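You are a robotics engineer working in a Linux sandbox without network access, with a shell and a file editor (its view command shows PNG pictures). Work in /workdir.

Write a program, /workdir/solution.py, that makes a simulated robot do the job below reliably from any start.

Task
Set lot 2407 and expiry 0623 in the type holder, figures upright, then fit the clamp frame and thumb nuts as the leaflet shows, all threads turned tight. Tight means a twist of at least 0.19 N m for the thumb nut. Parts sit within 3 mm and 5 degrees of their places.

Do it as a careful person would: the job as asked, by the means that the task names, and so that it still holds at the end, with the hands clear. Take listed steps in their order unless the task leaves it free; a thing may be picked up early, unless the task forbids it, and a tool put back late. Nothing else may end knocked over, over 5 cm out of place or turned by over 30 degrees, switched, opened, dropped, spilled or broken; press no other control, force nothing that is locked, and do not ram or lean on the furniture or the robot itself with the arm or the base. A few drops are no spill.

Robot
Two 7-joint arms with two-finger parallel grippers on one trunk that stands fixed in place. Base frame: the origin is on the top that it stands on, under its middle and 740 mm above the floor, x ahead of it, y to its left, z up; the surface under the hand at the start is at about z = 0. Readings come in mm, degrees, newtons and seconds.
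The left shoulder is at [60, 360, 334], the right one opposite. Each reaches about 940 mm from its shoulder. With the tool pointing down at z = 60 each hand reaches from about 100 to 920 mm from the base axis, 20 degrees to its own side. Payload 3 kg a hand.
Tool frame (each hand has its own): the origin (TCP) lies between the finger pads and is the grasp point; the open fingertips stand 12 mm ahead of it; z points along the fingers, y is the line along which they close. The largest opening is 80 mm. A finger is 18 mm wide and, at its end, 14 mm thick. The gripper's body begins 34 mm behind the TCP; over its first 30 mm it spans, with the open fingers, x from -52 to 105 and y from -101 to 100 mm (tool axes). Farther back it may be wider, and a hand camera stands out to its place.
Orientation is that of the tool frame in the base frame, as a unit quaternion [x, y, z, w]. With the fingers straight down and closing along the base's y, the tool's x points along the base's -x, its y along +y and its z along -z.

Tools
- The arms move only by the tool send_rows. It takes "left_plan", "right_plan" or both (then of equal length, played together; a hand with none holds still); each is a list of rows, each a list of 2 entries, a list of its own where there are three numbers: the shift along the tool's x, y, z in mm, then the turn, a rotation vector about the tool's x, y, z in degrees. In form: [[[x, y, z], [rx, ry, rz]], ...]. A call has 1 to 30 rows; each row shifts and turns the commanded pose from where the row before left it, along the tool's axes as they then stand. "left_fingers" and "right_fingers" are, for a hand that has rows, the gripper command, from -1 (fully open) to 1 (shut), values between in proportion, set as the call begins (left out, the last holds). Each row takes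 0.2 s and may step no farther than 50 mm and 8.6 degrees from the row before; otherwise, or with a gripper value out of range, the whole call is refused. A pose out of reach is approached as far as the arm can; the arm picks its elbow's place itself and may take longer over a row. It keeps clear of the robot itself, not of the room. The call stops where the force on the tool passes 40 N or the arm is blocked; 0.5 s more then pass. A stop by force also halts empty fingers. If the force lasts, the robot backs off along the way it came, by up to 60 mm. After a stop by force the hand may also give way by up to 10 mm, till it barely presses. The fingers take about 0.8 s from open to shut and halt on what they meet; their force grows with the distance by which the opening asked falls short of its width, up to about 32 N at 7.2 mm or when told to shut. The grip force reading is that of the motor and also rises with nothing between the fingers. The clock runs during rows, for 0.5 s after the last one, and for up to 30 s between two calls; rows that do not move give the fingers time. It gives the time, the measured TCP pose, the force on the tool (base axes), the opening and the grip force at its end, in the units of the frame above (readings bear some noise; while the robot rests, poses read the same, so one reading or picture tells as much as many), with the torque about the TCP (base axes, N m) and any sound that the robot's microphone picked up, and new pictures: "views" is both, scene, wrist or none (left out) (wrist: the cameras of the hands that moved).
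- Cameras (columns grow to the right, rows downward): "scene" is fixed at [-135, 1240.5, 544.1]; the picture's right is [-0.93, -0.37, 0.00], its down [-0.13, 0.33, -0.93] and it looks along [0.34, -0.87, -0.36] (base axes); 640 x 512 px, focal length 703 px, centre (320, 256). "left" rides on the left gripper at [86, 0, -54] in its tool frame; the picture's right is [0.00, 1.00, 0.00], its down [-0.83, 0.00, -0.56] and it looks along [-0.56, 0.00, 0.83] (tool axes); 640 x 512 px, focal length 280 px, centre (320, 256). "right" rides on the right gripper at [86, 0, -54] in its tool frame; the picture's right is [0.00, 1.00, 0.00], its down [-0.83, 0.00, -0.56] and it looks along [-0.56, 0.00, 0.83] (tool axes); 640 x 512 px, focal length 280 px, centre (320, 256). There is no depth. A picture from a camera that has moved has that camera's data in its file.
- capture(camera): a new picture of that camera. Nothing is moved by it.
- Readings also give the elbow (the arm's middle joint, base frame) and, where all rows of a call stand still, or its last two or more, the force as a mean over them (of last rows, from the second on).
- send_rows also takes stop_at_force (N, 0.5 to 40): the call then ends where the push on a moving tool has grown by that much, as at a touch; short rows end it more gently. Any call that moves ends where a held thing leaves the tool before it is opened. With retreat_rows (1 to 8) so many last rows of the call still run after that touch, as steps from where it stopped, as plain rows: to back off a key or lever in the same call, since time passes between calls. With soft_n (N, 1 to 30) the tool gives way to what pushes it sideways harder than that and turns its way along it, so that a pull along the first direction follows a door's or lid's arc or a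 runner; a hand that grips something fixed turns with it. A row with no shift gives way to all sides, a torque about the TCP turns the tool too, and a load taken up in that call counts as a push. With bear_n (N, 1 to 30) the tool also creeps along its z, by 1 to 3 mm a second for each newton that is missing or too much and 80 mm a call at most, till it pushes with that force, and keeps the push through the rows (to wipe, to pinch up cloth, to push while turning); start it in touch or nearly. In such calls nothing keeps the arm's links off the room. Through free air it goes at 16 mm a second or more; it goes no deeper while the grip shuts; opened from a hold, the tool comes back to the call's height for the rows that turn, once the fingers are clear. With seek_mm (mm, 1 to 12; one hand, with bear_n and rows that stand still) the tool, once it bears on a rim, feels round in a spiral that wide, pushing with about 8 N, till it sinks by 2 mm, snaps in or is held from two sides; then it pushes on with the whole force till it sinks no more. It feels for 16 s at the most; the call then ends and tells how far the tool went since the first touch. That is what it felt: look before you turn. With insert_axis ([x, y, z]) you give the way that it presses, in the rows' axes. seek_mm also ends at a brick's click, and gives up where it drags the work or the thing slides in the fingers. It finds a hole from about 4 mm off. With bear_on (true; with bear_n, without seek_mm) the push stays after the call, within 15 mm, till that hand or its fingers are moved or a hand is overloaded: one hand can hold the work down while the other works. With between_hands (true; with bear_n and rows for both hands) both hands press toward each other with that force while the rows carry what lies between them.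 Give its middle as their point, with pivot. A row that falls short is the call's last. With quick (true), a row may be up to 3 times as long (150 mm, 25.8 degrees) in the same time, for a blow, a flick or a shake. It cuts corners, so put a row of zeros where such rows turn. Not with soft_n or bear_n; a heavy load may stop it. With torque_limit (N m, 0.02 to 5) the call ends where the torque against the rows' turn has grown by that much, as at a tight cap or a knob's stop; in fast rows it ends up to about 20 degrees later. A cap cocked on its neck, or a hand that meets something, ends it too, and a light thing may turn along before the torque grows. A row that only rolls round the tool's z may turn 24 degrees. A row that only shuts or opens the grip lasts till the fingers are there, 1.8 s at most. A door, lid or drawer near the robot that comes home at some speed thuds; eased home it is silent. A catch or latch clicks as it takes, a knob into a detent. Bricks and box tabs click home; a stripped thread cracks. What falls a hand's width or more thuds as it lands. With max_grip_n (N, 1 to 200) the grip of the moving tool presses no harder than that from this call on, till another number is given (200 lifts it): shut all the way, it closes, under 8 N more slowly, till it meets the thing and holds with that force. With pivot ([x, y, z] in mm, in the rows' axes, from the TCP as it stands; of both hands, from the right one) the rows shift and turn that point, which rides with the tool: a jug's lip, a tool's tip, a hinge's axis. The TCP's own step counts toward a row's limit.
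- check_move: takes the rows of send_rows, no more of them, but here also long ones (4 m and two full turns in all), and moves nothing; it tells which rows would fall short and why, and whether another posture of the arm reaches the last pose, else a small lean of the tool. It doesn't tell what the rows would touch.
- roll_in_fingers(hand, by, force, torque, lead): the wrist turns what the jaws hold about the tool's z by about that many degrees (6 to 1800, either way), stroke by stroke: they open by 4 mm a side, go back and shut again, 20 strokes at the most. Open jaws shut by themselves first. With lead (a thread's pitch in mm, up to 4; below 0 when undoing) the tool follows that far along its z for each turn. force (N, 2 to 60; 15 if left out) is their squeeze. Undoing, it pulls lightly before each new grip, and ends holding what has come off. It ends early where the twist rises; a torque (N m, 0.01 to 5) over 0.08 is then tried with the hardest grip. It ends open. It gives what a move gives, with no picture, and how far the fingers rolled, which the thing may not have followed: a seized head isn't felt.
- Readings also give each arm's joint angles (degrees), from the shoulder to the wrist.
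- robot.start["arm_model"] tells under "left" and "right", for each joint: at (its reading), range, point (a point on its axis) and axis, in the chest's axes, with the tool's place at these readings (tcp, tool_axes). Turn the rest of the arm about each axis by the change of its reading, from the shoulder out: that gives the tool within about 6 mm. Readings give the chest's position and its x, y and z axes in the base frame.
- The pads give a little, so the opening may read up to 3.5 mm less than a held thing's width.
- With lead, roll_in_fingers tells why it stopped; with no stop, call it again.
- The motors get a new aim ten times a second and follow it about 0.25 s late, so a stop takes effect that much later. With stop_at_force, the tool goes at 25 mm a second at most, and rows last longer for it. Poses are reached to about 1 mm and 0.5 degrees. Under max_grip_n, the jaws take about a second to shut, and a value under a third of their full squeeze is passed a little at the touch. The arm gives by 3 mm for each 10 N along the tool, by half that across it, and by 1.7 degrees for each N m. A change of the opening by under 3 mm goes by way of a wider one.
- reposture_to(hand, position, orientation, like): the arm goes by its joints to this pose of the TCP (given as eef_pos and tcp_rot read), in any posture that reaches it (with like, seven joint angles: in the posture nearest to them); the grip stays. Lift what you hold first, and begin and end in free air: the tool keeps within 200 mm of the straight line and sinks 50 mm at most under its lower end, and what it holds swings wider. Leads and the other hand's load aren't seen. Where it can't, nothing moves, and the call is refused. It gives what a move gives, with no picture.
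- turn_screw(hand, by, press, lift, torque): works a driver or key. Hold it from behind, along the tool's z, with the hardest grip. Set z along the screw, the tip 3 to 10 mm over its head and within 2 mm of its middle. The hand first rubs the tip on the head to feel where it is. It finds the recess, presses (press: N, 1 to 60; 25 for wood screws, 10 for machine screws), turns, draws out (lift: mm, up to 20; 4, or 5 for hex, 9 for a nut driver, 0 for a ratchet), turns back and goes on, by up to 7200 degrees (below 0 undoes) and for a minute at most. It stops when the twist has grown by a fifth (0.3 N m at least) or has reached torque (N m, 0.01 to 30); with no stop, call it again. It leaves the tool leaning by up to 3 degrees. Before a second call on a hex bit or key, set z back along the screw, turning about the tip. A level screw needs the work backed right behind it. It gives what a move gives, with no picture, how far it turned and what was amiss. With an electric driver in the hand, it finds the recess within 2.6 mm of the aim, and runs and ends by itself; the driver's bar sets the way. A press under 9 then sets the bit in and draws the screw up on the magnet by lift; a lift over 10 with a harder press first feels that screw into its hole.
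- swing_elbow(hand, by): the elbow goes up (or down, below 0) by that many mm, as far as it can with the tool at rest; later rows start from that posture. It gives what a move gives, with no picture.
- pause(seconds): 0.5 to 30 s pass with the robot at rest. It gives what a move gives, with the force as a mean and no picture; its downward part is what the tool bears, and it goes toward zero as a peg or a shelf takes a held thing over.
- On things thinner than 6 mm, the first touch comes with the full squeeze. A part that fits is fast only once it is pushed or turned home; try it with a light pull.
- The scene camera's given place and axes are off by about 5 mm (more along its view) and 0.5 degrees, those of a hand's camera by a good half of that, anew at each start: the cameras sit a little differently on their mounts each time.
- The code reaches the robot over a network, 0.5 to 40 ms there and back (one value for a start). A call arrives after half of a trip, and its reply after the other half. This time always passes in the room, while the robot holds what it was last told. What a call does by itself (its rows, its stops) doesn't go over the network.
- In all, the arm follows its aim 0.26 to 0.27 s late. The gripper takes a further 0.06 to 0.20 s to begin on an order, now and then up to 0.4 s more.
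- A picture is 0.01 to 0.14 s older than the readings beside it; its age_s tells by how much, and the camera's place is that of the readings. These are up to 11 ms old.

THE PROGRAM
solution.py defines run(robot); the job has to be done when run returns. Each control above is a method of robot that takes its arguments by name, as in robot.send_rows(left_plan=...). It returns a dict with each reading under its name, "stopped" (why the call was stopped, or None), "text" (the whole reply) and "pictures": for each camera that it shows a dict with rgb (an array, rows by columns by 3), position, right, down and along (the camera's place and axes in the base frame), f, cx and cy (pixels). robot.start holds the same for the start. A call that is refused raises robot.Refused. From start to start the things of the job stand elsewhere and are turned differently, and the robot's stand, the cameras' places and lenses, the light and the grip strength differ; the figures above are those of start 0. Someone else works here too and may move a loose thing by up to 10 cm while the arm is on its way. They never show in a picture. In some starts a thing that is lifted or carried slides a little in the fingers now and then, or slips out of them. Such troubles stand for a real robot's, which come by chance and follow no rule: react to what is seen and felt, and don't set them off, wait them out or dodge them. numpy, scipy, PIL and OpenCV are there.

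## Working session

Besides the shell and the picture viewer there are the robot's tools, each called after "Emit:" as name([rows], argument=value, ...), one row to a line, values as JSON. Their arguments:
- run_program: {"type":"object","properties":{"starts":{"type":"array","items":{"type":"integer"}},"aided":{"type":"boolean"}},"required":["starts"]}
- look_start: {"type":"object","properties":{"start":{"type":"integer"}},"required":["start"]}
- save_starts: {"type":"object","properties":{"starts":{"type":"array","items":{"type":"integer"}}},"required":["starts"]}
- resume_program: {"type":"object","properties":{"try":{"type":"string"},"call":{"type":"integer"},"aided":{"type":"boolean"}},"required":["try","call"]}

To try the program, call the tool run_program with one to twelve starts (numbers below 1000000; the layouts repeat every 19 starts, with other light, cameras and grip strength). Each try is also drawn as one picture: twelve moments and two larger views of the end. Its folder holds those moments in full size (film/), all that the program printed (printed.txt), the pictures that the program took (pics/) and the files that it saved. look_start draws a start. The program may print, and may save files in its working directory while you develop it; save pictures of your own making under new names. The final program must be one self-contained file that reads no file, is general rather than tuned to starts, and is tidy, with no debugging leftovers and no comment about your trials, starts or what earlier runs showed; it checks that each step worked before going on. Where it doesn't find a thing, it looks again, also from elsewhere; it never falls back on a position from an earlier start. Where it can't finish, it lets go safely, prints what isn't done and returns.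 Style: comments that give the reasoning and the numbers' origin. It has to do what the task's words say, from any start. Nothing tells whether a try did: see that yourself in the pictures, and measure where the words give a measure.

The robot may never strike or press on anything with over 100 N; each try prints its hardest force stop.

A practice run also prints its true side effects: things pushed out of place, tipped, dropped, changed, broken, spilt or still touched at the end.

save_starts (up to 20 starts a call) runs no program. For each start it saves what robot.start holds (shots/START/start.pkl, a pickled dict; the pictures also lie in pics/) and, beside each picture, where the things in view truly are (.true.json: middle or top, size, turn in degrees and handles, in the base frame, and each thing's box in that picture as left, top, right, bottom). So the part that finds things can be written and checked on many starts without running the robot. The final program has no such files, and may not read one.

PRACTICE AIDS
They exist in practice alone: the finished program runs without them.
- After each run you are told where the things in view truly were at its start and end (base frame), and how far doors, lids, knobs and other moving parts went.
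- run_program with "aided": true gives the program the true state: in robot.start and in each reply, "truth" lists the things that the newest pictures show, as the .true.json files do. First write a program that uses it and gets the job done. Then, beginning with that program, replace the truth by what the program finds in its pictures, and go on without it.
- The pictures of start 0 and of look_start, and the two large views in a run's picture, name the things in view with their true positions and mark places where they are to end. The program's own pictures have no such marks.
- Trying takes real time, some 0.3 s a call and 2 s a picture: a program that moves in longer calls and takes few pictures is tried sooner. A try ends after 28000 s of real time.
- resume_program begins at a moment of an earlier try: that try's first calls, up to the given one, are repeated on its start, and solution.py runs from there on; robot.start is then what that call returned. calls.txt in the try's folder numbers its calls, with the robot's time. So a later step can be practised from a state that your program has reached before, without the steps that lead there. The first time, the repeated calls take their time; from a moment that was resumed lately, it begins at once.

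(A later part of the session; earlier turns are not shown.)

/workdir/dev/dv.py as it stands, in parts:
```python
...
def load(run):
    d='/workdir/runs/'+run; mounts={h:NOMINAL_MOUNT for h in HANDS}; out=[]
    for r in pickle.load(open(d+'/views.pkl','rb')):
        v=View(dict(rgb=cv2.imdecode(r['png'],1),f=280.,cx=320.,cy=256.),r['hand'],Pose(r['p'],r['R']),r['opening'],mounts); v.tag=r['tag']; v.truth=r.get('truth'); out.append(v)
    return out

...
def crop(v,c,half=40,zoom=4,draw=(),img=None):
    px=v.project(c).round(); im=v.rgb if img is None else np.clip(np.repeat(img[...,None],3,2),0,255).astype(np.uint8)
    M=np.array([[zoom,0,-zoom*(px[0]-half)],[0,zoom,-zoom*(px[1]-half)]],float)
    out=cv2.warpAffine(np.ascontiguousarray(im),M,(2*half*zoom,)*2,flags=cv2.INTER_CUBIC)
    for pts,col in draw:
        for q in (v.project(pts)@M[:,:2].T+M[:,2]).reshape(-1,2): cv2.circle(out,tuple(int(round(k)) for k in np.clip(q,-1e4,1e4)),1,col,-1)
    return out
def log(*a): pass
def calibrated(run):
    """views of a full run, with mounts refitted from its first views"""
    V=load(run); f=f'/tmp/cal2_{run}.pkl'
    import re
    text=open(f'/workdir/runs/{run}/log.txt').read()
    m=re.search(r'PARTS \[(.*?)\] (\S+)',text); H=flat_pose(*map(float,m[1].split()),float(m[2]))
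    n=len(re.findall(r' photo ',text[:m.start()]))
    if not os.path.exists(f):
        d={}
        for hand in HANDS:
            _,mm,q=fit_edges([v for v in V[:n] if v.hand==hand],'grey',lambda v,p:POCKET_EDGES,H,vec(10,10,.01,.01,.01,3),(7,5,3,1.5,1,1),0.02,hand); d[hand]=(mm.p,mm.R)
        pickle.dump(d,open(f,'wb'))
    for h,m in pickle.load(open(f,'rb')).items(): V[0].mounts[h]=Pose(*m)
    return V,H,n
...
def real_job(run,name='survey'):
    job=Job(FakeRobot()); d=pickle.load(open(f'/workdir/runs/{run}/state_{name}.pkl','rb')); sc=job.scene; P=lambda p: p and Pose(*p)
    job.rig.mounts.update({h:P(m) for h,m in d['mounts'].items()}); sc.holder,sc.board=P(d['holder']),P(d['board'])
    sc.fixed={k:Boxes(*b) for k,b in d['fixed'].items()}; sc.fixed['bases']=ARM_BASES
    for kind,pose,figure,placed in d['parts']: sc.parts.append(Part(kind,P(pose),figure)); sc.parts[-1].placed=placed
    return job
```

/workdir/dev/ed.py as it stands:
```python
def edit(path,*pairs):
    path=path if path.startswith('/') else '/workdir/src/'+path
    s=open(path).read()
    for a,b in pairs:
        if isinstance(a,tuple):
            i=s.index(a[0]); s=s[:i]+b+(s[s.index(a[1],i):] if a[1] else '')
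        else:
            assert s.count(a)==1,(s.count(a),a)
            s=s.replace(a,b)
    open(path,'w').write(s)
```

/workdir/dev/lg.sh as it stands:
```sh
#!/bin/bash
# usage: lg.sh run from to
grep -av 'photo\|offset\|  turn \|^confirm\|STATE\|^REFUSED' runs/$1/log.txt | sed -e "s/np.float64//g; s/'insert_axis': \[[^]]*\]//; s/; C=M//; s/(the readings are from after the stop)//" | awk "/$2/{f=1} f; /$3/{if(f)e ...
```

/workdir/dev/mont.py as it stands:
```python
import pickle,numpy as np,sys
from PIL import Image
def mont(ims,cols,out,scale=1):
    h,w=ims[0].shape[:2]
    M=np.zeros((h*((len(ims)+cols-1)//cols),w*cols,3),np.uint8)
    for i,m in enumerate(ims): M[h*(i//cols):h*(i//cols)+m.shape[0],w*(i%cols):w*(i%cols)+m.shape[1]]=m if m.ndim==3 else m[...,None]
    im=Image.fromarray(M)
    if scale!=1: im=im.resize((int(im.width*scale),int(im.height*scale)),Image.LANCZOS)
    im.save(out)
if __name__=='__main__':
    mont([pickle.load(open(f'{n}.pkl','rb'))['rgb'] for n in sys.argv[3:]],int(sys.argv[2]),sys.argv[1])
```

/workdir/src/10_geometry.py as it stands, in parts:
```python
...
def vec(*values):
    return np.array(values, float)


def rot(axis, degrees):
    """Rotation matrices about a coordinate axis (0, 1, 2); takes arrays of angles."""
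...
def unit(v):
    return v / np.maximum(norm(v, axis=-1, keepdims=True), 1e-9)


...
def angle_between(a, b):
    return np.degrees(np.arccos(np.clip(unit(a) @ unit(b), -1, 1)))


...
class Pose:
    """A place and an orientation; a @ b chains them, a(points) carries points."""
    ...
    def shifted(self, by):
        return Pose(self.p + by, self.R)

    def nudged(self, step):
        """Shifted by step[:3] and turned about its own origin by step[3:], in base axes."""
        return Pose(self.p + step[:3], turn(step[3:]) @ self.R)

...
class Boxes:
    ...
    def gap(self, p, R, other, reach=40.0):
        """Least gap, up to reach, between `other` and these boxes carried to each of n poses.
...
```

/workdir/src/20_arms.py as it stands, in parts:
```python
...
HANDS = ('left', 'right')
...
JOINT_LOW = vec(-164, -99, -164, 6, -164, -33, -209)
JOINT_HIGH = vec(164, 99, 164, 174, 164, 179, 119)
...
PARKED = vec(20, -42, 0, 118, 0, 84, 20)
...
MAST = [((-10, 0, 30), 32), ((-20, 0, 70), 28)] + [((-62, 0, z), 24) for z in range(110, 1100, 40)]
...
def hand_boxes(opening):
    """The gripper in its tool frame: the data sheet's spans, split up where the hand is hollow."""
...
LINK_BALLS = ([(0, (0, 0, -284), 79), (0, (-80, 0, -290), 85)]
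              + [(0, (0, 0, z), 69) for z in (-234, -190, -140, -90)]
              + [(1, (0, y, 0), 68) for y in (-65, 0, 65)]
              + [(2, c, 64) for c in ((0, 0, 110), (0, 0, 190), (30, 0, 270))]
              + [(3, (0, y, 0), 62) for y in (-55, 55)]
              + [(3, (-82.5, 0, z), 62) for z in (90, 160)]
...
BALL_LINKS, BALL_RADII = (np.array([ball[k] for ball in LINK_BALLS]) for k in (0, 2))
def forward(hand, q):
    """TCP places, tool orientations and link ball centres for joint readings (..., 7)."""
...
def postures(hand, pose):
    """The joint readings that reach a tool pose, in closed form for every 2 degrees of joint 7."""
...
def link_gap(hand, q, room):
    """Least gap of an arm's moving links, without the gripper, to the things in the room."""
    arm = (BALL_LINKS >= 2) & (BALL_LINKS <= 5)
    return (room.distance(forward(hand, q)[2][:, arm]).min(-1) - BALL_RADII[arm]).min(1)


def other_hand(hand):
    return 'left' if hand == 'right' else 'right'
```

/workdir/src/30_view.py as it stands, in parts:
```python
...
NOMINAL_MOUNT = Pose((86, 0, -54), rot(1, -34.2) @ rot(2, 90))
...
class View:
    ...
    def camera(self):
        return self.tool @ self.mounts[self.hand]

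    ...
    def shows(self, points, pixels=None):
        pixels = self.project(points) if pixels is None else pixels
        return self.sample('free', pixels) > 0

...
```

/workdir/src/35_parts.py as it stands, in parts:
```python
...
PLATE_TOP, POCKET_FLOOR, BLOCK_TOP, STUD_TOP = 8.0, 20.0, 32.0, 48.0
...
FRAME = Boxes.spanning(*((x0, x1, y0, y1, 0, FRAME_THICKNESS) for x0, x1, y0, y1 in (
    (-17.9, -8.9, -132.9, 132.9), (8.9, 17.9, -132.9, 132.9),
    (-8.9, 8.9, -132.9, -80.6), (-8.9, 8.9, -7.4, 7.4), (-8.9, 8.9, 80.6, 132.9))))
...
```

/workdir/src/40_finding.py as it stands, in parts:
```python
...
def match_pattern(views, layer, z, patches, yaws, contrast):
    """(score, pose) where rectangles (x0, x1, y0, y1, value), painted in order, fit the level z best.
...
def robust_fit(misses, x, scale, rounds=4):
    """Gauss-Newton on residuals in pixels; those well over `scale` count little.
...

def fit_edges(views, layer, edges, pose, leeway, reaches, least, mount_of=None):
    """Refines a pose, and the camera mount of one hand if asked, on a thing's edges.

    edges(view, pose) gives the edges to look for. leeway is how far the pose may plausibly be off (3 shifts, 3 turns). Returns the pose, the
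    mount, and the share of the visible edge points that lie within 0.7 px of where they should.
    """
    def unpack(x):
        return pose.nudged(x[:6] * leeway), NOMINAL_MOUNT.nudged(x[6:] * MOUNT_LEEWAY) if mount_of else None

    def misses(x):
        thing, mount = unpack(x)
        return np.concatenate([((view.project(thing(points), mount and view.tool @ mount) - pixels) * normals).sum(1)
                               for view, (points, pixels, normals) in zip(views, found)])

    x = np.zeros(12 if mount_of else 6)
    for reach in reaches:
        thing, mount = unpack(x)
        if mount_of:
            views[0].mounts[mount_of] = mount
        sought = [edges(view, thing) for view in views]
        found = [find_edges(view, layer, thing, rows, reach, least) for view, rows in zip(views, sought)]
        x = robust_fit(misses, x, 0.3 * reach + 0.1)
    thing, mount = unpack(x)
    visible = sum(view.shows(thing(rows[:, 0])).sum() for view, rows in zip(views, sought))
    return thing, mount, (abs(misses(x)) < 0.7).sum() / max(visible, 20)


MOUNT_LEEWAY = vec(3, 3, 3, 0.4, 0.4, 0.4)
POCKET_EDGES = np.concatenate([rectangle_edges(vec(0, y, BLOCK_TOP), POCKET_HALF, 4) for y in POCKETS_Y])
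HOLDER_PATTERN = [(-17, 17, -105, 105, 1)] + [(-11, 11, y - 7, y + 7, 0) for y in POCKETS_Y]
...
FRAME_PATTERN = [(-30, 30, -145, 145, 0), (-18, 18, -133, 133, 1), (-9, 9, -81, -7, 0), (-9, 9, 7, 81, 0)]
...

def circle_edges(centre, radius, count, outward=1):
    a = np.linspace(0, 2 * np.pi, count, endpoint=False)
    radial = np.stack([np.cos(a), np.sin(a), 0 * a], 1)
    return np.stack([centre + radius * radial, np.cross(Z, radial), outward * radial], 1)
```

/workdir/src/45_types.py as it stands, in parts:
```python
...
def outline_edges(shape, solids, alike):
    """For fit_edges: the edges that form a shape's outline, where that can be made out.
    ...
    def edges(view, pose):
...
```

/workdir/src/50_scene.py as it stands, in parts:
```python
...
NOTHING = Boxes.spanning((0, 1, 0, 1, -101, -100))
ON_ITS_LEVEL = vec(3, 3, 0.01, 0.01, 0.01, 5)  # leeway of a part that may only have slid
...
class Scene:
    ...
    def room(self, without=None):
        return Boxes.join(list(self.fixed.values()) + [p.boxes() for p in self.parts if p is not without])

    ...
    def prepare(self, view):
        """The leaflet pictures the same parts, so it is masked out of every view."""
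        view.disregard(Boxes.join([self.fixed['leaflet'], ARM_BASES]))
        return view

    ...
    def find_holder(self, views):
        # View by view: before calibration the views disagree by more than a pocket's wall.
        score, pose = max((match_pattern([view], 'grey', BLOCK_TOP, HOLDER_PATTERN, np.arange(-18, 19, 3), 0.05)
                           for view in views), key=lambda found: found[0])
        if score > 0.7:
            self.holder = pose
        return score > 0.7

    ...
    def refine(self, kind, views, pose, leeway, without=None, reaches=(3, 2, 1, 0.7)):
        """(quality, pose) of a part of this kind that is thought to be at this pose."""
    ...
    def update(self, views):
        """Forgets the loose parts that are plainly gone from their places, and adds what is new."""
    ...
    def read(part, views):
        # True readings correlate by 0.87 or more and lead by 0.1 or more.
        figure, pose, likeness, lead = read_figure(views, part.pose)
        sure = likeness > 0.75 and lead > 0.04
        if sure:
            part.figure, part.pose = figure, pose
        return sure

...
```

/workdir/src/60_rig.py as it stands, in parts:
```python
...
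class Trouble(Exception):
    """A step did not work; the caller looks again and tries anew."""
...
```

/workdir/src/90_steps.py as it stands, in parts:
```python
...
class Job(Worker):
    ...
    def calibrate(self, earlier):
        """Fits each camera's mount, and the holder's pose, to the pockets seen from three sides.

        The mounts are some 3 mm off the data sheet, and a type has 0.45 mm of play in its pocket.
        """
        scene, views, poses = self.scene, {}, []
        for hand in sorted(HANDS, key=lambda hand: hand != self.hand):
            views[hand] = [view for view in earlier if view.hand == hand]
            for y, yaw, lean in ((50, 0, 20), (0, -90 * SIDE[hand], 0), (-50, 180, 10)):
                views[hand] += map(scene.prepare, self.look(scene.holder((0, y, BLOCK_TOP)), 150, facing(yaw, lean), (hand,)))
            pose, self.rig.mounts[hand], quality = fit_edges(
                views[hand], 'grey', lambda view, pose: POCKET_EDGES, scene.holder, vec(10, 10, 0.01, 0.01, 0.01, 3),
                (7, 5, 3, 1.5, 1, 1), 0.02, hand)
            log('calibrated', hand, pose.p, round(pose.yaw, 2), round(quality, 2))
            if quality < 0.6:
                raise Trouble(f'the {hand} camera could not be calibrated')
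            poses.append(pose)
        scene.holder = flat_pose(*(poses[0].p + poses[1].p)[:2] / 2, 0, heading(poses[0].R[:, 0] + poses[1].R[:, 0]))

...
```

```bash
cd /workdir && dev/lg.sh 023_start51 'figure 7 in' 'figure 3 in'
```

```text
== figure 7 in pocket 4
fit plans
move plan type 7 [187.14 322.86  13.  ] [-0. -0.  1.] ((3.8), 'right', 14.0, array([280.,  75.,   0.]), [25, 25], 0)
SHUN right [187.05 323.36  17.72] -50 [-0.27  0.32 -0.91] [ 44.  47.  33. 108.  -5.  18. -57.]
TROUBLE the right arm does not get there
== figure 7 in pocket 4
fit plans
move plan type 7 [186.75 323.44  13.  ] [0. 0. 1.] ((8.2), 'left', 14.0, array([280.,  75.,   0.]), [25, 25], 0)
SHUN left [187.51 322.87  17.72] -49 [-0.28  0.32 -0.91] [ 19.  23.  19. 154. 156. -31.  13.]
TROUBLE the left arm does not get there
== figure 7 in pocket 4
fit plans
move plan type 7 [186.61 323.24  13.  ] [0. 0. 1.] None
drag plan type 7 [186.61 323.24  13.  ] ((8.3), 'right', 22.0, array([20.  , 34.64,  0.  ]), 30)
gripped 20.0 27.1 [ 0.14 -0.25 -0.54]
== figure 7 in pocket 4
fit plans 7.6 left [206. 357.  13.] lean 15
gripped 15.5 27.4 [-0.07 -0.35  0.12]
in hand [0.54 0.88] [ 2.73 -0.01  1.98] 15.4
sits type 7 0.96 [0.14 0.02 0.14] [-0.06  0.21  0.01] 0.2
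== figure 0 in pocket 5
move plan type None [169.17 190.11  10.45] [-0.64  0.74 -0.21] ((1.9), 'right', 14.0, array([295., -60.,   0.]), [2, 2], 102)
gripped 13.9 26.8 [-0.48 -0.7  -0.2 ]
#152 t433.4 send_rows {} p [168.  192.2  73.5] F [-0.2 -1.2  0.2] T [ 0.   -0.02  0.02] gap 0.0 | head pan, tilt: [2.0, 67.4] stopped in row 7 (right hand): the held thing left the tool
TROUBLE stopped in row 7 (right hand): the held thing left the tool; the commanded pose is now the measured one
== figure 0 in pocket 5
move plan type None [217.36 269.29   6.9 ] [-0.99 -0.16  0.  ] ((2.5), 'right', 28.0, array([205., 255.,   0.]), [15, 15], 90)
gripped 27.0 27.6 [-0.02 -0.84 -0.31]
in hand [0.97 0.97] [ 0.12  0.15 -0.28] 27.0
#171 t502.8 send_rows {'stop_at_force': 3} p [205.7 253.3  16.2] F [ 1.1  0.1 -0.1] T [ 0.02  0.02 -0.02] gap 27.0 | head pan, tilt: [2.0, 67.4] stopped in row 8 (right hand): the force on the tool changed by as much as was asked;
== figure 0 in pocket 5
move plan type None [168.3  192.18  10.45] [-0.66  0.72 -0.21] ((1.3), 'right', 14.0, array([295., -60.,   0.]), [3, 3], 102)
gripped 13.6 26.8 [ 0.91  0.03 -0.64]
in hand [0.92 0.92] [ 0.45  0.37 -0.3 ] 13.6
#186 t532.7 send_rows {'stop_at_force': 3} p [295.2 -59.   14.7] F [0.8 0.3 0.9] T [-0.02  0.01  0.03] gap 13.6 | head pan, tilt: [2.0, 67.4] stopped in row 9 (right hand): the force on the tool changed by as much as was asked; th
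== figure 0 in pocket 5
move plan type None [204.26 253.87   6.9 ] [ 0.16 -0.99  0.  ] ((5.7), 'right', 16.0, array([ 295., -195.,    0.]), [10, 61], 19)
gripped 15.5 26.6 [ 0.46 -0.04 -0.13]
in hand [0.85 0.85] [-0.41 -0.08 -0.07] 15.5
#201 t561.3 send_rows {} p [ 295.3 -193.4   44.3] F [0.4 1.5 3.6] T [-0.15 -0.12  0.05] gap 15.5 | head pan, tilt: [2.0, 67.4] stops so far: 1, the hardest at 40 N stopped in row 4 (right hand): the force on the tool passed its li
TROUBLE stopped in row 4 (right hand): the force on the tool passed its limit at 40 N ; the commanded pose is now the measured one
in hand [0.95 0.96] [-1.64 -0.27  0.54] 15.5
#208 t573.4 send_rows {'stop_at_force': 3} p [206.6 239.7  16. ] F [0.3 0.5 1. ] T [-0.01  0.02 -0.02] gap 15.5 | head pan, tilt: [2.0, 67.4] stops so far: 1, the hardest at 40 N stopped in row 9 (right hand): the force on the too
== figure 0 in pocket 5
move plan type None [295.43 -60.14  10.45] [-0.22  0.95 -0.21] ((4.8), 'right', 14.0, array([ 295., -195.,    0.]), [22, 50], 30)
gripped 13.6 26.5 [-0.63 -0.52  0.33]
in hand [0.88 0.88] [-0.34  0.01 -0.3 ] 13.6
#231 t642.7 send_rows {} p [ 292.8 -192.6   31.7] F [1.  0.7 1.6] T [-0.1  -0.08  0.07] gap 13.6 | head pan, tilt: [2.0, 67.4] stops so far: 2, the hardest at 40 N stopped in row 4 (right hand): the force on the tool passed its li
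TROUBLE stopped in row 4 (right hand): the force on the tool passed its limit at 40 N ; the commanded pose is now the measured one
in hand [0.95 0.95] [ 1.46 -0.07  1.15] 13.6
#238 t656.8 send_rows {'stop_at_force': 3} p [295.5 -60.4  17.8] F [ 0.3 -0.1  1.1] T [0.02 0.01 0.01] gap 13.6 | head pan, tilt: [2.0, 67.4] stops so far: 2, the hardest at 40 N stopped in row 8 (right hand): the force on the too
== figure 0 in pocket 5
fit plans
move plan type 0 [296.31 -63.1   10.45] [-0.2   0.96 -0.21] ((7.1), 'right', 14.0, array([ 190., -225.,    0.]), [22, 60], 20)
gripped 13.8 26.8 [-0.88 -0.6  -0.12]
#253 t701.0 send_rows {} p [293.4 -53.6  74. ] F [ 0.3  0.3 -0.3] T [ 0.01 -0.01  0.03] gap 0.0 | head pan, tilt: [2.0, 67.4] stops so far: 2, the hardest at 40 N stopped in row 7 (right hand): the held thing left the tool
TROUBLE stopped in row 7 (right hand): the held thing left the tool; the commanded pose is now the measured one
== figure 0 in pocket 5
move plan type None [294.79 -59.78  10.45] [-0.15  0.97 -0.21] ((6.9), 'right', 14.0, array([ 190., -225.,    0.]), [22, 60], 20)
gripped 13.7 26.7 [-0.25  0.53  0.17]
in hand [0.71 0.71] [-0.18  0.07 -0.17] 13.7
#272 t751.7 send_rows {'stop_at_force': 3} p [ 189.6 -224.1   26.6] F [0.6 0.2 0.5] T [ 0.04 -0.02  0.01] gap 13.7 | head pan, tilt: [2.0, 67.4] stops so far: 2, the hardest at 40 N stopped in row 9 (right hand): the force on the 
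== figure 0 in pocket 5
fit plans 1.6 left [ 194. -226.   13.] lean 0
gripped 15.5 26.9 [0.06 0.21 0.3 ]
TROUBLE the type has slipped
#285 t776.9 reposture_to {'hand': 'left', 'position': [440.8866282667485, 61.3372555772865, 276.9535677885061], 'orientation': [-0.13271023535488527, 0.990274658549188, 0.03446051782652399, -0.023591667564377698], 'like': [33.0603
== figure 0 in pocket 5
move plan type None [ 260.72 -246.38    6.9 ] [ 1.   -0.07 -0.  ] ((4.9), 'left', 16.0, array([ 190., -225.,    0.]), [30, 60], 0)
gripped 15.2 27.5 [0.91 0.17 0.05]
in hand [0.88 0.88] [-1.39 -0.    1.51] 15.2
== figure 0 in pocket 5
fit plans 1.5 left [ 191. -225.   13.] lean 0
gripped 15.5 26.8 [ 0.16 -0.13  0.4 ]
in hand [0.88 0.88] [ 0.14 -0.08 -0.11] 15.5
sits type 0 0.96 [ 0.08  0.12 -0.36] [-0.2   0.28  0.  ] 0.4
== figure 6 in pocket 6
fit plans
move plan type 6 [204.43 251.67   6.9 ] [ 0.17 -0.98  0.  ] ((8.1), 'left', 16.0, array([430., 360.,   0.]), [10, 61], 19)
gripped 15.2 26.8 [-0.29 -1.11 -0.3 ]
in hand [0.84 0.84] [-6.36  0.44  5.08] 15.2
#343 t903.5 send_rows {} p [469.4 382.3  57.2] F [ 0.1 -0.8 -0.5] T [-0.01 -0.02  0.03] gap 26.6 | the left wrist leant on something, up to 26 N head pan, tilt: [2.0, 67.4] stops so far: 3, the hardest at 40 N stopped in row 6 (le
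TROUBLE stopped in row 6 (left hand): the arm was blocked (hand on something outside); the commanded pose is now the measured one
== figure 6 in pocket 6
fit plans 0.7 left [431. 360.  13.] lean 0
gripped 15.5 27.2 [-1.19  0.04  0.  ]
TROUBLE the type has slipped
#357 t932.7 reposture_to {'hand': 'left', 'position': [426.911255772475, 356.51125577247535, 142.8152966274352], 'orientation': [0.9098437264664097, 0.3768696111424633, 0.16042999720436027, -0.06645228065352389], 'like': [-0.75387
== figure 6 in pocket 6
fit plans 0.7 left [429. 358.  13.] lean 0
gripped 15.5 27.3 [-0.39  0.17  0.1 ]
in hand [0.91 0.91] [ 0.8  -0.01 -0.94] 15.5
sits type 6 0.95 [ 0.15  0.09 -0.01] [-0.17  0.18  0.  ] 0.1
== figure 2 in pocket 7
fit plans 0.8 left [ 324. -111.   13.] lean 0
gripped 15.6 27.0 [ 0.33  0.65 -0.4 ]
#385 t995.1 reposture_to {'hand': 'left', 'position': [240.12269889561668, -54.81710674274912, 97.89592542953966], 'orientation': [0.707299203076728, -0.7069143069191808, 1.0375507158785466e-16, -3.714669294270706e-17], 'like': [3
TROUBLE stopped (left hand): the held thing left the tool; the commanded pose is now the measured one
== figure 2 in pocket 7
fit plans 0.8 left [265. -75.  13.] lean 0
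gripped 15.6 27.0 [-0.38  0.11 -0.4 ]
in hand [0.92 0.92] [ 0.34 -0.04 -0.44] 15.6
sits type 2 0.96 [0.19 0.09 0.58] [-0.11  0.26 -0.01] 0.6
== figure 3 in pocket 8
```

```bash
cd /workdir && grep -a -h '^#377\|^#343' runs/023_start44/log.txt runs/023_start51/log.txt | cut -c1-900; grep -a -A16 '^PARTS' runs/023_start51/log.txt | grep -a 'PARTS\|frame\|nut'; grep -a -B4 '^#201 \|^#231 ' runs/023_start51/log.txt | grep -a photo; sed -n '374,379p' runs/023_start44/calls.txt | cut -c1-400; grep -a 'pass\|blocked\|leant' runs/023_start5[03]/log.txt | grep -a '^.*#' | cut -c1-600
```

```text
#377 t853.0 reposture_to {'hand': 'right', 'position': [373.13878282175324, -491.077501629157, 93.72951607839013], 'orientation': [0.7671826102785252, -0.6308339873182185, 0.11403647321802486, -0.021794625631580848], 'like': [12.707614956514774, 11.817162424008696, -47.631210726513984, 151.03871200899525, -127.02079270691355, -12.284453626872855, -5.619564704750427]} p [ 605.3 -360.8  285.5] F [-0.2  0.2  4.3] T [ 0.02  0.01 -0.01] gap 15.9 | stops so far: 1, the hardest at 41 N stopped (right hand): the force on the tool passed its limit at 41 N (the readings are from after the stop); C=M
#377 STATE before9
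#343 t903.5 send_rows {} p [469.4 382.3  57.2] F [ 0.1 -0.8 -0.5] T [-0.01 -0.02  0.03] gap 26.6 | the left wrist leant on something, up to 26 N head pan, tilt: [2.0, 67.4] stops so far: 3, the hardest at 40 N stopped in row 6 (left hand): the arm was blocked (hand on something outside); C=M
#343 STATE before8
#377 photo 80 left t976.2
PARTS [210.09   0.01   0.  ] 0.031187546544954283 
  nut None [301.55   9.83  12.  ] [-0. -0.  1.] 
  nut None [  69.36 -110.18   12.  ] [0. 0. 1.]
#199 photo 45 right t558.2
#229 photo 51 right t639.5
374 744.4 s reposture_to
375 745.3 s send_rows
376 748.8 s reposture_to
377 749.7 s send_rows
378 783.1 s reposture_to
379 785.4 s send_rows
runs/023_start50/log.txt:#379 t849.7 send_rows {'bear_n': 8, 'insert_axis': [-0.25888358350421486, 4.7873538742007666e-06, 0.9659085309536803]} p [259.5 -23.8  47.9] F [1.1 0.7 2. ] T [ 0.02 -0.07  0.  ] gap 15.3 | stops so far: 1, the hardest at 40 N stopped in row 10 (right hand): the force on the tool passed its limit at 40 N (the readings are from after the stop); C=M
runs/023_start53/log.txt:#360 t862.8 send_rows {'torque_limit': 0.15, 'right_fingers': 1.0} p [259.5 -68.3  55.9] F [-1.   0.9  0.5] T [-0.15 -0.02  0.  ] gap 25.6 | stops so far: 1, the hardest at 40 N stopped in row 1 (right hand): the force on the tool passed its limit at 40 N (the readings are from after the stop); C=M
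```

```bash
cd /workdir && cat dev/probe.py; cat > /tmp/shun.py <<'E'
import sys,re; sys.path.insert(0,'/workdir/dev')
from dv import *
for f in sorted(glob.glob('/workdir/runs/'+sys.argv[1]+'/log.txt')):
    for l in open(f,errors='ignore'):
        m=re.match(r'SHUN (\w+) \[(.*?)\] (\S+) \[(.*?)\] \[(.*?)\]',l)
        if not m: continue
        h=m[1]; p,z,q0=(np.array(m[k].split(),float) for k in (2,4,5)); z=unit(z); yaw=float(m[3])
        x=rot(2,yaw)[:,0]; x=unit(x-Z*(x@z)/z[2]); P=Pose(p,np.stack([x,np.cross(z,x),z],1))
        q=postures(h,P)
        if not len(q): print(f[14:25],h,p,'no posture'); continue
        q=q[abs(q-q0).max(1).argmin()][None]
        balls=forward(h,q)[2][0]; fixed=np.vstack([forward(other_hand(h),PARKED)[2],[c for c,_ in MAST],balls[BALL_LINKS<=2]]); fr=np.concatenate([BALL_RADII,[r for _,r in MAST],BALL_RADII[BALL_LINKS<=2]])
        mv=np.nonzero(BALL_LINKS>=4)[0]; D=norm(balls[mv,None]-fixed,axis=-1)-BALL_RADII[mv,None]-fr; i,j=np.unravel_index(D.argmin(),D.shape)
        print(f[14:25],h,p,yaw,round(angle_between(z,-Z)),'gap',D.min().round(1),LINK_BALLS[mv[i]],fixed[j].round(),'room',np.minimum(q-JOINT_LOW,JOINT_HIGH-q).min().round(),'dq',abs(q-q0).max().round())
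E
python /tmp/shun.py '023_*'
```

```text
def run(robot):
    job = Job(robot); rig = job.rig; rig.withdraw(); out = []
    for hand in ('right',):
      for base, aa, start_p in ((vec(60, -360 * SIDE[hand], 0), (20, 0, -25, -50, -75), (280, 200, 150)), (vec(-27, 0, 0), (40, 0, -40), (230, 30, 150))):
        for yaw, lean in product(range(-180, 180, 30), (-35, -20, 0, 20, 50)):
            start = Pose(start_p, down(yaw, lean))
            found = rig.posture_for(hand, [start, Pose(base + (150, -60, 70), start.R)]) or rig.posture_for(hand, [start])
            if not found: continue
            try: rig.travel(hand, found[1])
            except Trouble as e: log('no', hand, yaw, lean, e); continue
            for a in aa:
                d = rot(2, a) @ X
                poses = [rig.pose(hand)] + [Pose(base + r * d + 15 * Z, start.R) for r in range(230, 55, -6)]
                rows = [rig.rows(p, q, 4000, 360)[0] for p, q in zip(poses, poses[1:])]
                text = robot.check_move(**{f'{hand}_plan': rows})['text']
                out.append((hand, yaw, lean, a, rig.joints(hand), [(p.p, p.R) for p in poses[1:]], text, base))
    pickle.dump(out, open('probe.pkl', 'wb'))
023_start38 right [157.64 233.08  27.  ] -14.0 0 gap 27.2 (6, (0, -76, -61), 27) [ 60. 360.  50.] room 57.0 dq 2.0
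023_start44 left [ 209.68 -272.12   47.9 ] -90.0 15 gap 31.4 (6, (0, 76, -61), 27) [  60. -360.  100.] room 34.0 dq 7.0
023_start44 left [ 209.68 -271.47   47.9 ] 90.0 15 gap 31.9 (6, (0, -76, -61), 27) [  60. -360.  100.] room 48.0 dq 6.0
023_start44 right [ 209.68 -271.39   47.6 ] -90.0 15 gap 32.0 (6, (0, 76, -61), 27) [  60. -360.  100.] room 12.0 dq 25.0
023_start44 right [ 209.68 -271.93   47.5 ] 90.0 15 gap 31.5 (6, (0, -76, -61), 27) [  60. -360.  100.] room 11.0 dq 26.0
023_start49 right [260.05 163.43 100.5 ] -90.0 0 gap 137.1 (6, (0, 76, -61), 27) [ 60. 360. 144.] room 50.0 dq 2.0
023_start50 right [168.58 312.87 100.5 ] -33.0 40 gap 36.8 (6, (-9, 0, -60), 44) [ 60. 360. 144.] room 43.0 dq 6.0
023_start50 right [168.4  313.5  100.52] -33.0 40 gap 36.4 (6, (-9, 0, -60), 44) [ 60. 360. 144.] room 43.0 dq 6.0
023_start50 right [168.4  313.6  100.52] -33.0 40 gap 36.4 (6, (-9, 0, -60), 44) [ 60. 360. 144.] room 43.0 dq 6.0
023_start50 right [168.4  313.6  100.52] -33.0 40 gap 36.4 (6, (-9, 0, -60), 44) [ 60. 360. 144.] room 43.0 dq 6.0
023_start50 right [201.53 236.06  27.9 ] -109.0 15 gap 30.7 (6, (0, 76, -61), 27) [ 60. 360.  50.] room 40.0 dq 9.0
023_start50 right [201.36 235.65  27.9 ] 72.0 15 gap 31.7 (6, (0, -76, -61), 27) [ 60. 360.  50.] room 46.0 dq 9.0
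023_start50 left [201.63 236.13  27.9 ] -109.0 15 gap 29.5 (6, (0, 76, -61), 27) [ 60. 360.  50.] room 12.0 dq 25.0
023_start50 left [201.2  235.29  27.9 ] 71.0 15 gap 30.6 (6, (0, -76, -61), 27) [ 60. 360.  50.] room 12.0 dq 22.0
023_start50 right [260.1   32.19 100.5 ] -90.0 0 gap 145.0 (4, (0, 0, -140), 68) [ 113. -305.  595.] room 25.0 dq 3.0
023_start50 right [255.83 348.76  27.9 ] -82.0 15 gap 27.9 (6, (0, 76, -61), 27) [ 60. 360.  50.] room 45.0 dq 7.0
023_start50 right [255.99 347.99  27.9 ] 98.0 15 gap 28.2 (6, (0, -76, -61), 27) [ 60. 360.  50.] room 30.0 dq 7.0
023_start51 right [187.05 323.36  17.72] -50.0 25 gap 25.9 (6, (-9, 0, -60), 44) [ 60. 360.  50.] room 45.0 dq 8.0
023_start51 left [187.51 322.87  17.72] -49.0 25 gap 26.9 (6, (-9, 0, -60), 44) [ 60. 360.  50.] room 11.0 dq 9.0
023_start53 left [457.1 451.8 400. ] 180.0 0 gap 158.5 (4, (0, 0, -140), 68) [-34. 338. 588.] room 38.0 dq 1.0
023_start53 right [499.7 -23.1 400. ] 180.0 0 gap 131.6 (4, (0, 82, 0), 44) [373. 170. 699.] room 64.0 dq 20.0
023_start53 right [211.59 431.79  28.6 ] -38.0 30 gap 23.1 (4, (0, 82, 0), 44) [ 60. 360. 244.] room 25.0 dq 7.0
023_start53 right [211.98 431.18  28.6 ] 142.0 30 gap 23.3 (4, (0, 82, 0), 44) [ 60. 360. 244.] room 16.0 dq 9.0
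```

```bash
cd /workdir && ls runs/02[01]*/probe.pkl; grep -a -B3 -A3 '^#379 ' runs/023_start50/log.txt | grep -a offset; for r in 38 44 50 51 53; do grep -a -A9 'fit plans.*lean [13][05]' runs/023_start$r/log.txt | grep -a 'fit plans\|offset\|seek' | cut -c1-70 | tr '\n' '|' | sed 's/  */ /g; s/fit plans/\nFP/g' | grep -a 'lean [13][05].*offset' | cut -c1-220; done; echo; grep -a -B6 -A8 '^#360 ' runs/023_start53/log.txt | cut -c1-150;  head -12 runs/023_start53/log.txt | cut -c1-200; grep -a -B5 '^#377 t' runs/023_start44/log.txt | cut -c1-200
```

```text
runs/020_start1/probe.pkl
runs/021_start1/probe.pkl
   offset [-0.45 -0.74 -0.36]
   offset [-0.45 -0.74 -0.36]
   offset [-0.45 -0.74 -0.36]
FP 3.5 left [265. 135. 13.] lean 15| offset [ 0.47 0.03 -0.65]| offset [ 0.47 0.03 -0.65]| offset [ 0.47 0.03 -0.65]|
FP 4.5 left [ 310. -329. 13.] lean 30| offset [0.37 0.44 2.11]| offset [0.37 0.44 2.11]| offset [0.37 0.44 2.11]|
FP 2.6 left [338. 200. 13.] lean 15 4.7 right [201. 236. 13.]| offset [-0.44 0.57 -1.05]| offset [-0.44 0.57 -1.05]| offset [-0.44 0.57 -1.05]|
FP 6.0 right [256. 349. 13.] lean 30| offset [0.08 0.57 3.87]|#315 t715.0 send_rows {'seek_mm': 2.5, 'bear_n': 8, 'insert_axis': [0.| offset [0.3 0.82 0.74]| offset [0.3 0.82 0.74]|
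FP 3.2 right [439. 186. 13.] lean 15| offset [-0.45 -0.74 -0.36]| offset [-0.45 -0.74 -0.36]| offset [-0.45 -0.74 -0.36]|
FP 7.6 left [206. 357. 13.] lean 15| offset [0.45 0.18 0.88]| offset [0.45 0.18 0.88]|
FP 2.9 right [425. 78. 13.] lean 15| offset [ 0.14 -0.5 -1.41]| offset [ 0.14 -0.5 -1.41]| offset [ 0.14 -0.5 -1.41]|
FP 3.9 right [250. 405. 13.] lean 15| offset [-0.16 0.13 0.69]| offset [-0.16 0.13 0.69]| offset [-0.16 0.13 0.69]|

   turn 120 [259.8 -68.1  59.4] [3.2, 1.0, 0.3] [-0.06, 0.07, 0.02] 25.0
   turn 120 [259.9 -68.   59.7] [-1.2, -0.6, 4.2] [-0.02, 0.04, 0.01] 24.8
   turn 120 [259.8 -68.3  59.1] [4.8, -0.5, 0.6] [-0.02, 0.01, -0.02] 24.7
   turn 120 [260.  -68.   59.1] [2.6, 1.0, 0.0] [-0.08, 0.06, 0.01] 24.7
   turn 120 [260.  -69.2  59.3] [2.6, -1.8, -0.5] [0.05, -0.04, 0.0] 24.5
   turn 120 [260.  -69.2  60. ] [-1.1, 2.5, 0.4] [0.02, 0.01, 0.01] 24.6
#360 t862.8 send_rows {'torque_limit': 0.15, 'right_fingers': 1.0} p [259.5 -68.3  55.9] F [-1.   0.9  0.5] T [-0.15 -0.02  0.  ] gap 25.6 | stops so 
   turn 0 [259.5 -68.3  55.9] [-1.0, 0.9, 0.5] [-0.15, -0.02, 0.0] 25.6
   turn 120 [260.  -66.6  55.8] [0.9, 4.6, -0.2] [-0.05, -0.01, -0.04] 24.9
   turn 120 [260.1 -68.3  55.6] [0.4, -2.5, -0.1] [0.03, 0.06, -0.03] 25.9
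   turn 120 [260.1 -67.9  55.5] [-0.9, 0.1, 0.3] [-0.01, 0.02, 0.01] 26.2
#368 t887.8 send_rows {'torque_limit': 0.15, 'right_fingers': 1.0} p [260.1 -67.4  56.2] F [0.2 0.1 0. ] T [-0.02 -0.13 -0.02] gap 24.8 | stops so far
   turn 120 [260.1 -67.4  56.2] [0.2, 0.1, 0.0] [-0.02, -0.13, -0.02] 24.8
   turn 48 [259.1 -67.6  54.1] [-0.3, -2.0, -0.3] [-0.11, -0.02, -0.02] 25.9
   turn 48 [260.2 -67.8  55.4] [-0.8, -2.5, 0.1] [0.15, -0.06, 0.0] 25.7
== withdrawing the hands
SHUN left [457.1 451.8 400. ] 180 [ 0.  0. -1.] [-12. -28.  -1. 137.  -0.  70. -13.]
TROUBLE the left arm does not get there
#1 STATE before1
LOOSE
== withdrawing the hands
SHUN right [499.7 -23.1 400. ] 180 [ 0.  0. -1.] [ 31.  -2.   6. 110.   0.  71.  38.]
TROUBLE the right arm does not get there
#3 STATE before2
LOOSE
== withdrawing the hands
== finding the type holder
sits type 6 0.9 [-0.15  0.15  0.78] [-0.04 -0.13  0.01] 0.8
sits type 2 0.95 [-0.03 -0.1   1.09] [ 0.39 -0.04  0.06] 1.1
sits type 3 0.92 [ 0.12 -0.19  0.01] [0.23 0.22 0.01] 0.1
== the clamp frame
fit plans 6.8 right [ 283. -499.   18.] lean 0
#377 t853.0 reposture_to {'hand': 'right', 'position': [373.13878282175324, -491.077501629157, 93.72951607839013], 'orientation': [0.7671826102785252, -0.6308339873182185, 0.11403647321802486, -0.0217
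```

```bash
cd /workdir && cat > /tmp/a.py <<'E'
import sys; sys.path.insert(0,'/workdir/dev')
from dv import *
V=load('023_start51'); job=real_job('023_start51'); V[0].mounts.update(job.rig.mounts); sc=job.scene
for v in V[:14]: sc.prepare(v)
views=V[:14]
for z in (14,0,32):
    score,pose=match_pattern(views,'blue',z+8,FRAME_PATTERN,np.arange(-90,90,4),0.05); print(z,score,pose.p,pose.yaw)
    q,pose=sc.refine('frame',views,pose.shifted(z*Z),ON_ITS_LEVEL,reaches=(6,4,2)); print(q,pose.p,pose.yaw)
    q,pose=sc.refine('frame',views,pose,ON_ITS_LEVEL,reaches=(1,)); print(q,pose.p,pose.yaw)
    if z==14: P=pose; print([round(sc.refine('frame',[v],P,ON_ITS_LEVEL*.01,reaches=(1,))[0],2) for v in views])
ims=[crop(v,P.p,160,1,[(P(outline_edges(FRAME,NOTHING,NOTHING)(v,P)[:,0]),(255,0,0))]) for v in views if v.shows(P.p)][:4]
mont(ims,4,'/tmp/v/a.png')
job=real_job('023_start44'); sc=job.scene
print(sc.fixed['leaflet'].c,sc.fixed['leaflet'].R[0])
q1=vec(12.707614956514774, 11.817162424008696, -47.631210726513984, 151.03871200899525, -127.02079270691355, -12.284453626872855, -5.619564704750427)
q=PARKED+np.linspace(0,1,21)[:,None]*(q1-PARKED); p,R,_=forward('right',q)
print(np.c_[p,hand_boxes(16).gap(p,R,sc.room()),link_gap('right',q,sc.room())][::2])
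E
python /tmp/a.py
```

```text
14 0.88547516 [ 326. -294.    0.] -6.000000000000001
0.5990510083036773 [ 326.94 -293.65   14.  ] -5.325241349062936
0.5895610913404508 [ 326.96 -293.69   14.  ] -5.327192960724087
[np.float64(0.0), np.float64(0.0), np.float64(0.86), np.float64(0.0), np.float64(0.47), np.float64(0.72), np.float64(0.59), np.float64(0.5), np.float64(0.93), np.float64(0.0), np.float64(0.0), np.float64(0.97), np.float64(0.45), np.float64(0.0)]
0 0.7595738 [ 328. -296.    0.] -6.000000000000001
0.12318029115341546 [ 325.2  -296.99    0.  ] -6.07234626434244
0.12751677852348994 [ 325.09 -297.03    0.  ] -6.125625218608543
32 0.6494261 [ 328. -290.    0.] -6.000000000000001
0.17391304347826086 [ 328.03 -290.16   32.  ] -5.151941604226845
0.17841079460269865 [ 327.93 -290.21   32.  ] -5.157639133671739
[[ 572.14 -176.     68.87]] [[ 0.89  0.    0.45]
 [ 0.    1.    0.  ]
 [-0.45  0.    0.89]]
[[ 394.52 -238.24  632.57   40.    306.75]
 [ 467.62 -300.88  594.05   40.    252.86]
 [ 523.46 -359.81  552.78   40.    202.98]
 [ 564.33 -410.08  508.     40.    166.29]
 [ 591.48 -449.08  457.59   40.    143.39]
 [ 604.2  -476.43  399.61   40.    135.37]
 [ 599.98 -493.31  334.03   30.07  133.88]
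 [ 575.59 -501.59  263.76   40.     96.26]
 [ 528.81 -503.13  194.79   40.    100.83]
 [ 460.   -499.31  135.27   40.    130.21]
 [ 373.14 -491.08   93.73   40.    171.71]]
```

View /tmp/v/a.png

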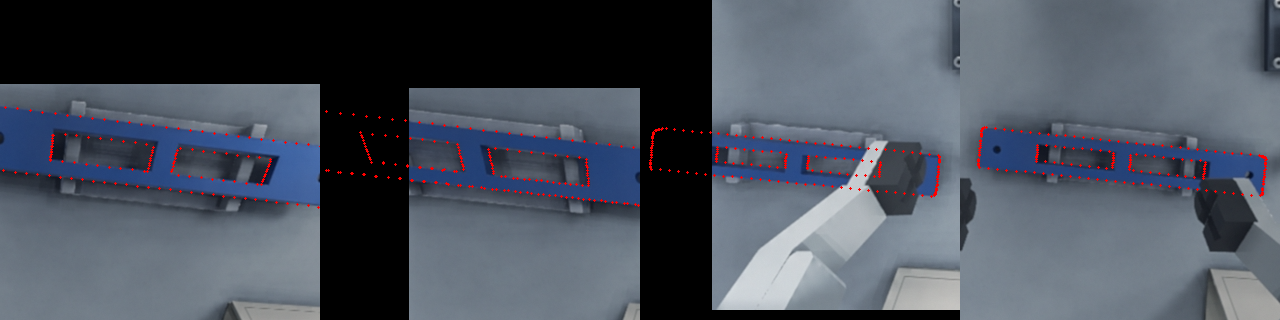

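```bash
cd /workdir && python - <<'E'
import sys; sys.path.insert(0,'dev')
from ed import edit
edit('40_finding.py',
(('def fit_edges(','    def misses(x)'),
'''def fit_edges(views, layer, edges, pose, leeway, reaches, least, mount_of=None):
    """Refines a pose, and the camera mount of one hand if asked, on a thing's edges.

    edges(view, pose) gives the edges to look for. leeway is how far the pose may plausibly be off
    (3 shifts, 3 turns). Returns the pose, the mount, and the share of the visible edge points that
    lie within 0.7 px of where they should.
    """
    first_mount = views[0].mounts.get(mount_of)

    def unpack(x):
        return pose.nudged(x[:6] * leeway), first_mount and first_mount.nudged(x[6:] * MOUNT_LEEWAY)

'''),
("""def circle_edges(""",'''def match_holder(view, yaws):
    return match_pattern([view], 'grey', BLOCK_TOP, HOLDER_PATTERN, yaws, 0.05)


def calibrate_camera(views, guess):
    """(holder pose, camera mount, quality) from one hand's views of the pockets.

    A mount can be 8 mm off the data sheet, enough for an edge fit to lock on to the wrong pocket
    wall. So it is first worked out roughly, from how the holder seems to shift between the views.
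    """
    hand, mounts = views[0].hand, views[0].mounts
    mounts[hand] = NOMINAL_MOUNT
    slides, seeming = [], []
    for view in views:
        score, pose = match_holder(view, guess.yaw + vec(-2, 0, 2))
        if score > 0.6 and norm(pose.p - guess.p) < 30:
            sight = pose((0, 0, BLOCK_TOP)) - view.camera.p
            slides.append(((np.eye(3) - np.outer(sight / sight[2], Z)) @ view.tool.R)[:2])
            seeming.append(pose.p[:2] - guess.p[:2])
    if len(slides) < 2:
        return guess, NOMINAL_MOUNT, 0.0
    x = 8 * robust_fit(lambda x: (np.array(seeming) + 8 * (np.array(slides) @ x[2:] - x[:2])).ravel(), np.zeros(5), 4, 6)
    mounts[hand] = NOMINAL_MOUNT.shifted(x[2:])
    return fit_edges(views, 'grey', lambda view, pose: POCKET_EDGES, guess.shifted((*x[:2], 0)),
                     vec(5, 5, 0.01, 0.01, 0.01, 3), (6, 4, 3, 1.5, 1, 1), 0.02, hand)


def circle_edges('''))
edit('50_scene.py',
("""        score, pose = max((match_pattern([view], 'grey', BLOCK_TOP, HOLDER_PATTERN, np.arange(-18, 19, 3), 0.05)
                           for view in views), key=lambda found: found[0])
""","""        score, pose = max((match_holder(view, np.arange(-18, 19, 3)) for view in views), key=lambda found: found[0])
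"""))
edit('90_steps.py',
(("            pose, self.rig.mounts[hand], quality = fit_edges(","        scene.holder = flat_pose"),
'''            pose, self.rig.mounts[hand], quality = calibrate_camera(views[hand], scene.holder)
            log('calibrated', hand, pose.p, round(pose.yaw, 2), round(quality, 2))
            poses.append(pose)
            # A true calibration has nine tenths of the edge points in place, and both hands agree to 0.4 mm.
            if quality < 0.75 or norm(pose.p - poses[0].p) > 1.2:
                raise Trouble(f'the {hand} camera could not be calibrated')
'''),
("The mounts are some 3 mm off the data sheet, and a type has","The mounts are millimetres off the data sheet, and a type has"))
E
cat > /tmp/cal.py <<'E'
import sys,re,time; sys.path.insert(0,'/workdir/dev')
import dv
from dv import *
rng=np.random.default_rng(1); N0=NOMINAL_MOUNT
for run in sys.argv[1:]:
    V=load(run); text=open(f'/workdir/runs/{run}/log.txt',errors='ignore').read(); n=len(re.findall(r' photo ',text[:text.index('PARTS')]))
    job=real_job(run); sc=job.scene; V=V[:n]
    for v in V: sc.prepare(v)
    out=run[4:]
    for trial in range(3):
        for h in HANDS:
            true=job.rig.mounts[h] if not (run.endswith('38') and h=='left') else N0
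            dv.NOMINAL_MOUNT=N0 if trial==0 else Pose(true.p+10*unit(rng.normal(size=3)),N0.R)
            guess=sc.holder.nudged(np.r_[10*unit(rng.normal(size=2)),0,0,0,rng.uniform(-2,2)])
            t=time.time(); pose,m,q=calibrate_camera([v for v in V if v.hand==h],guess)
            out+=f' {q:.2f}/{norm(pose.p-(pose.p/10).round()*10):.1f}'
    print(out,f'{time.time()-t:.1f}s',flush=True)
E
(python /tmp/cal.py $(cd runs; ls -d 023_*) > /tmp/o1 & python /tmp/cal.py $(cd runs; ls -d 022_*) > /tmp/o2; wait; cat /tmp/o1 /tmp/o2)
```

```text
start38 0.97/0.2 0.95/0.1 0.98/0.2 0.95/0.1 0.98/0.2 0.94/0.1 2.2s
start44 0.89/0.3 0.99/0.0 0.89/0.3 0.99/0.0 0.89/0.3 0.99/0.0 2.0s
start48 0.97/0.1 0.94/0.2 0.97/0.1 0.94/0.2 0.97/0.1 0.94/0.2 2.2s
start49 0.89/0.0 0.98/0.2 0.89/0.0 0.98/0.2 0.89/0.0 0.98/0.2 2.3s
start50 0.97/0.2 0.98/0.2 0.96/0.2 0.98/0.2 0.96/0.2 0.98/0.2 2.0s
start51 0.97/0.2 0.93/0.0 0.97/0.2 0.93/0.0 0.97/0.2 0.93/0.0 1.8s
start53 0.92/0.2 0.96/0.2 0.92/0.2 0.96/0.2 0.92/0.2 0.96/0.2 2.0s
start55 0.97/0.1 0.92/0.1 0.96/0.1 0.92/0.1 0.97/0.1 0.92/0.1 2.1s
start22 0.90/0.2 0.96/0.2 0.90/0.2 0.96/0.2 0.90/0.2 0.96/0.2 2.1s
start25 0.95/0.2 0.86/0.3 0.95/0.2 0.86/0.3 0.00/3.6 0.86/0.3 2.2s
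start29 0.87/0.1 0.93/0.1 0.87/0.1 0.93/0.1 0.87/0.1 0.93/0.1 2.3s
start30 0.97/0.2 0.96/0.2 0.97/0.2 0.96/0.2 0.97/0.2 0.96/0.2 2.2s
start31 0.97/0.1 0.99/0.1 0.97/0.1 0.99/0.1 0.97/0.1 0.99/0.1 2.3s
start34 0.98/0.1 0.98/0.2 0.98/0.1 0.98/0.2 0.97/0.1 0.98/0.2 1.9s
start36 0.99/0.2 0.91/0.1 0.99/0.2 0.91/0.1 0.99/0.3 0.91/0.1 2.1s
start37 0.97/0.2 0.99/0.2 0.97/0.2 0.99/0.2 0.97/0.2 0.99/0.2 2.1s
```

```bash
cd /workdir && sed -i 's/    if len(slides) < 2:/    if not slides:/' src/40_finding.py && python - <<'E'
import pickle
for r in ('020_start1','021_start1'):
    d=pickle.load(open(f'/workdir/runs/{r}/probe.pkl','rb')); print(r,len(d),len(d[0]),set(x[0] for x in d))
d=pickle.load(open('/workdir/runs/021_start1/probe.pkl','rb'))
print(d[3][:5]); print(d[3][6][:1500]); print(d[40][6][:900])
E
ls /tmp/*.py
```

```text
020_start1 184 7 {'right', 'left'}
021_start1 457 8 {'right'}
('right', -180, -35, -50, array([  24.4,   40.5,   41.8,  101.9,    5.6,   63.4, -120.8]))
right hand would fall short: row 16, 17, 18, 19, 20, 21, 22, 23, 24, 25, 26, 27, 28, 29, 30 (row 16: the arm would meet the robot's body; short by 6.0 mm and 0.0 degrees; no clear posture reaches the last pose from here)
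right hand would fall short: row 1, 2, 3, 4, 5, 6, 7, 8, 9, 10, 11, 12, 13, 14, 15, 16, 17, 18, 19, 20, 21, 22, 23, 24, 25, 26, 27, 28, 29, 30 (row 1: the arm would meet the robot's body; short by 182.0 mm and 0.0 degrees; no clear posture reaches the last pose from here)
/tmp/a.py
/tmp/b.py
/tmp/c.py
/tmp/cal.py
/tmp/d.py
/tmp/d2.py
/tmp/e.py
/tmp/f.py
/tmp/feas.py
/tmp/fitb.py
/tmp/fitm.py
/tmp/g.py
/tmp/l6.py
/tmp/mis.py
/tmp/route.py
/tmp/shun.py
/tmp/sim.py
/tmp/stand.py
```

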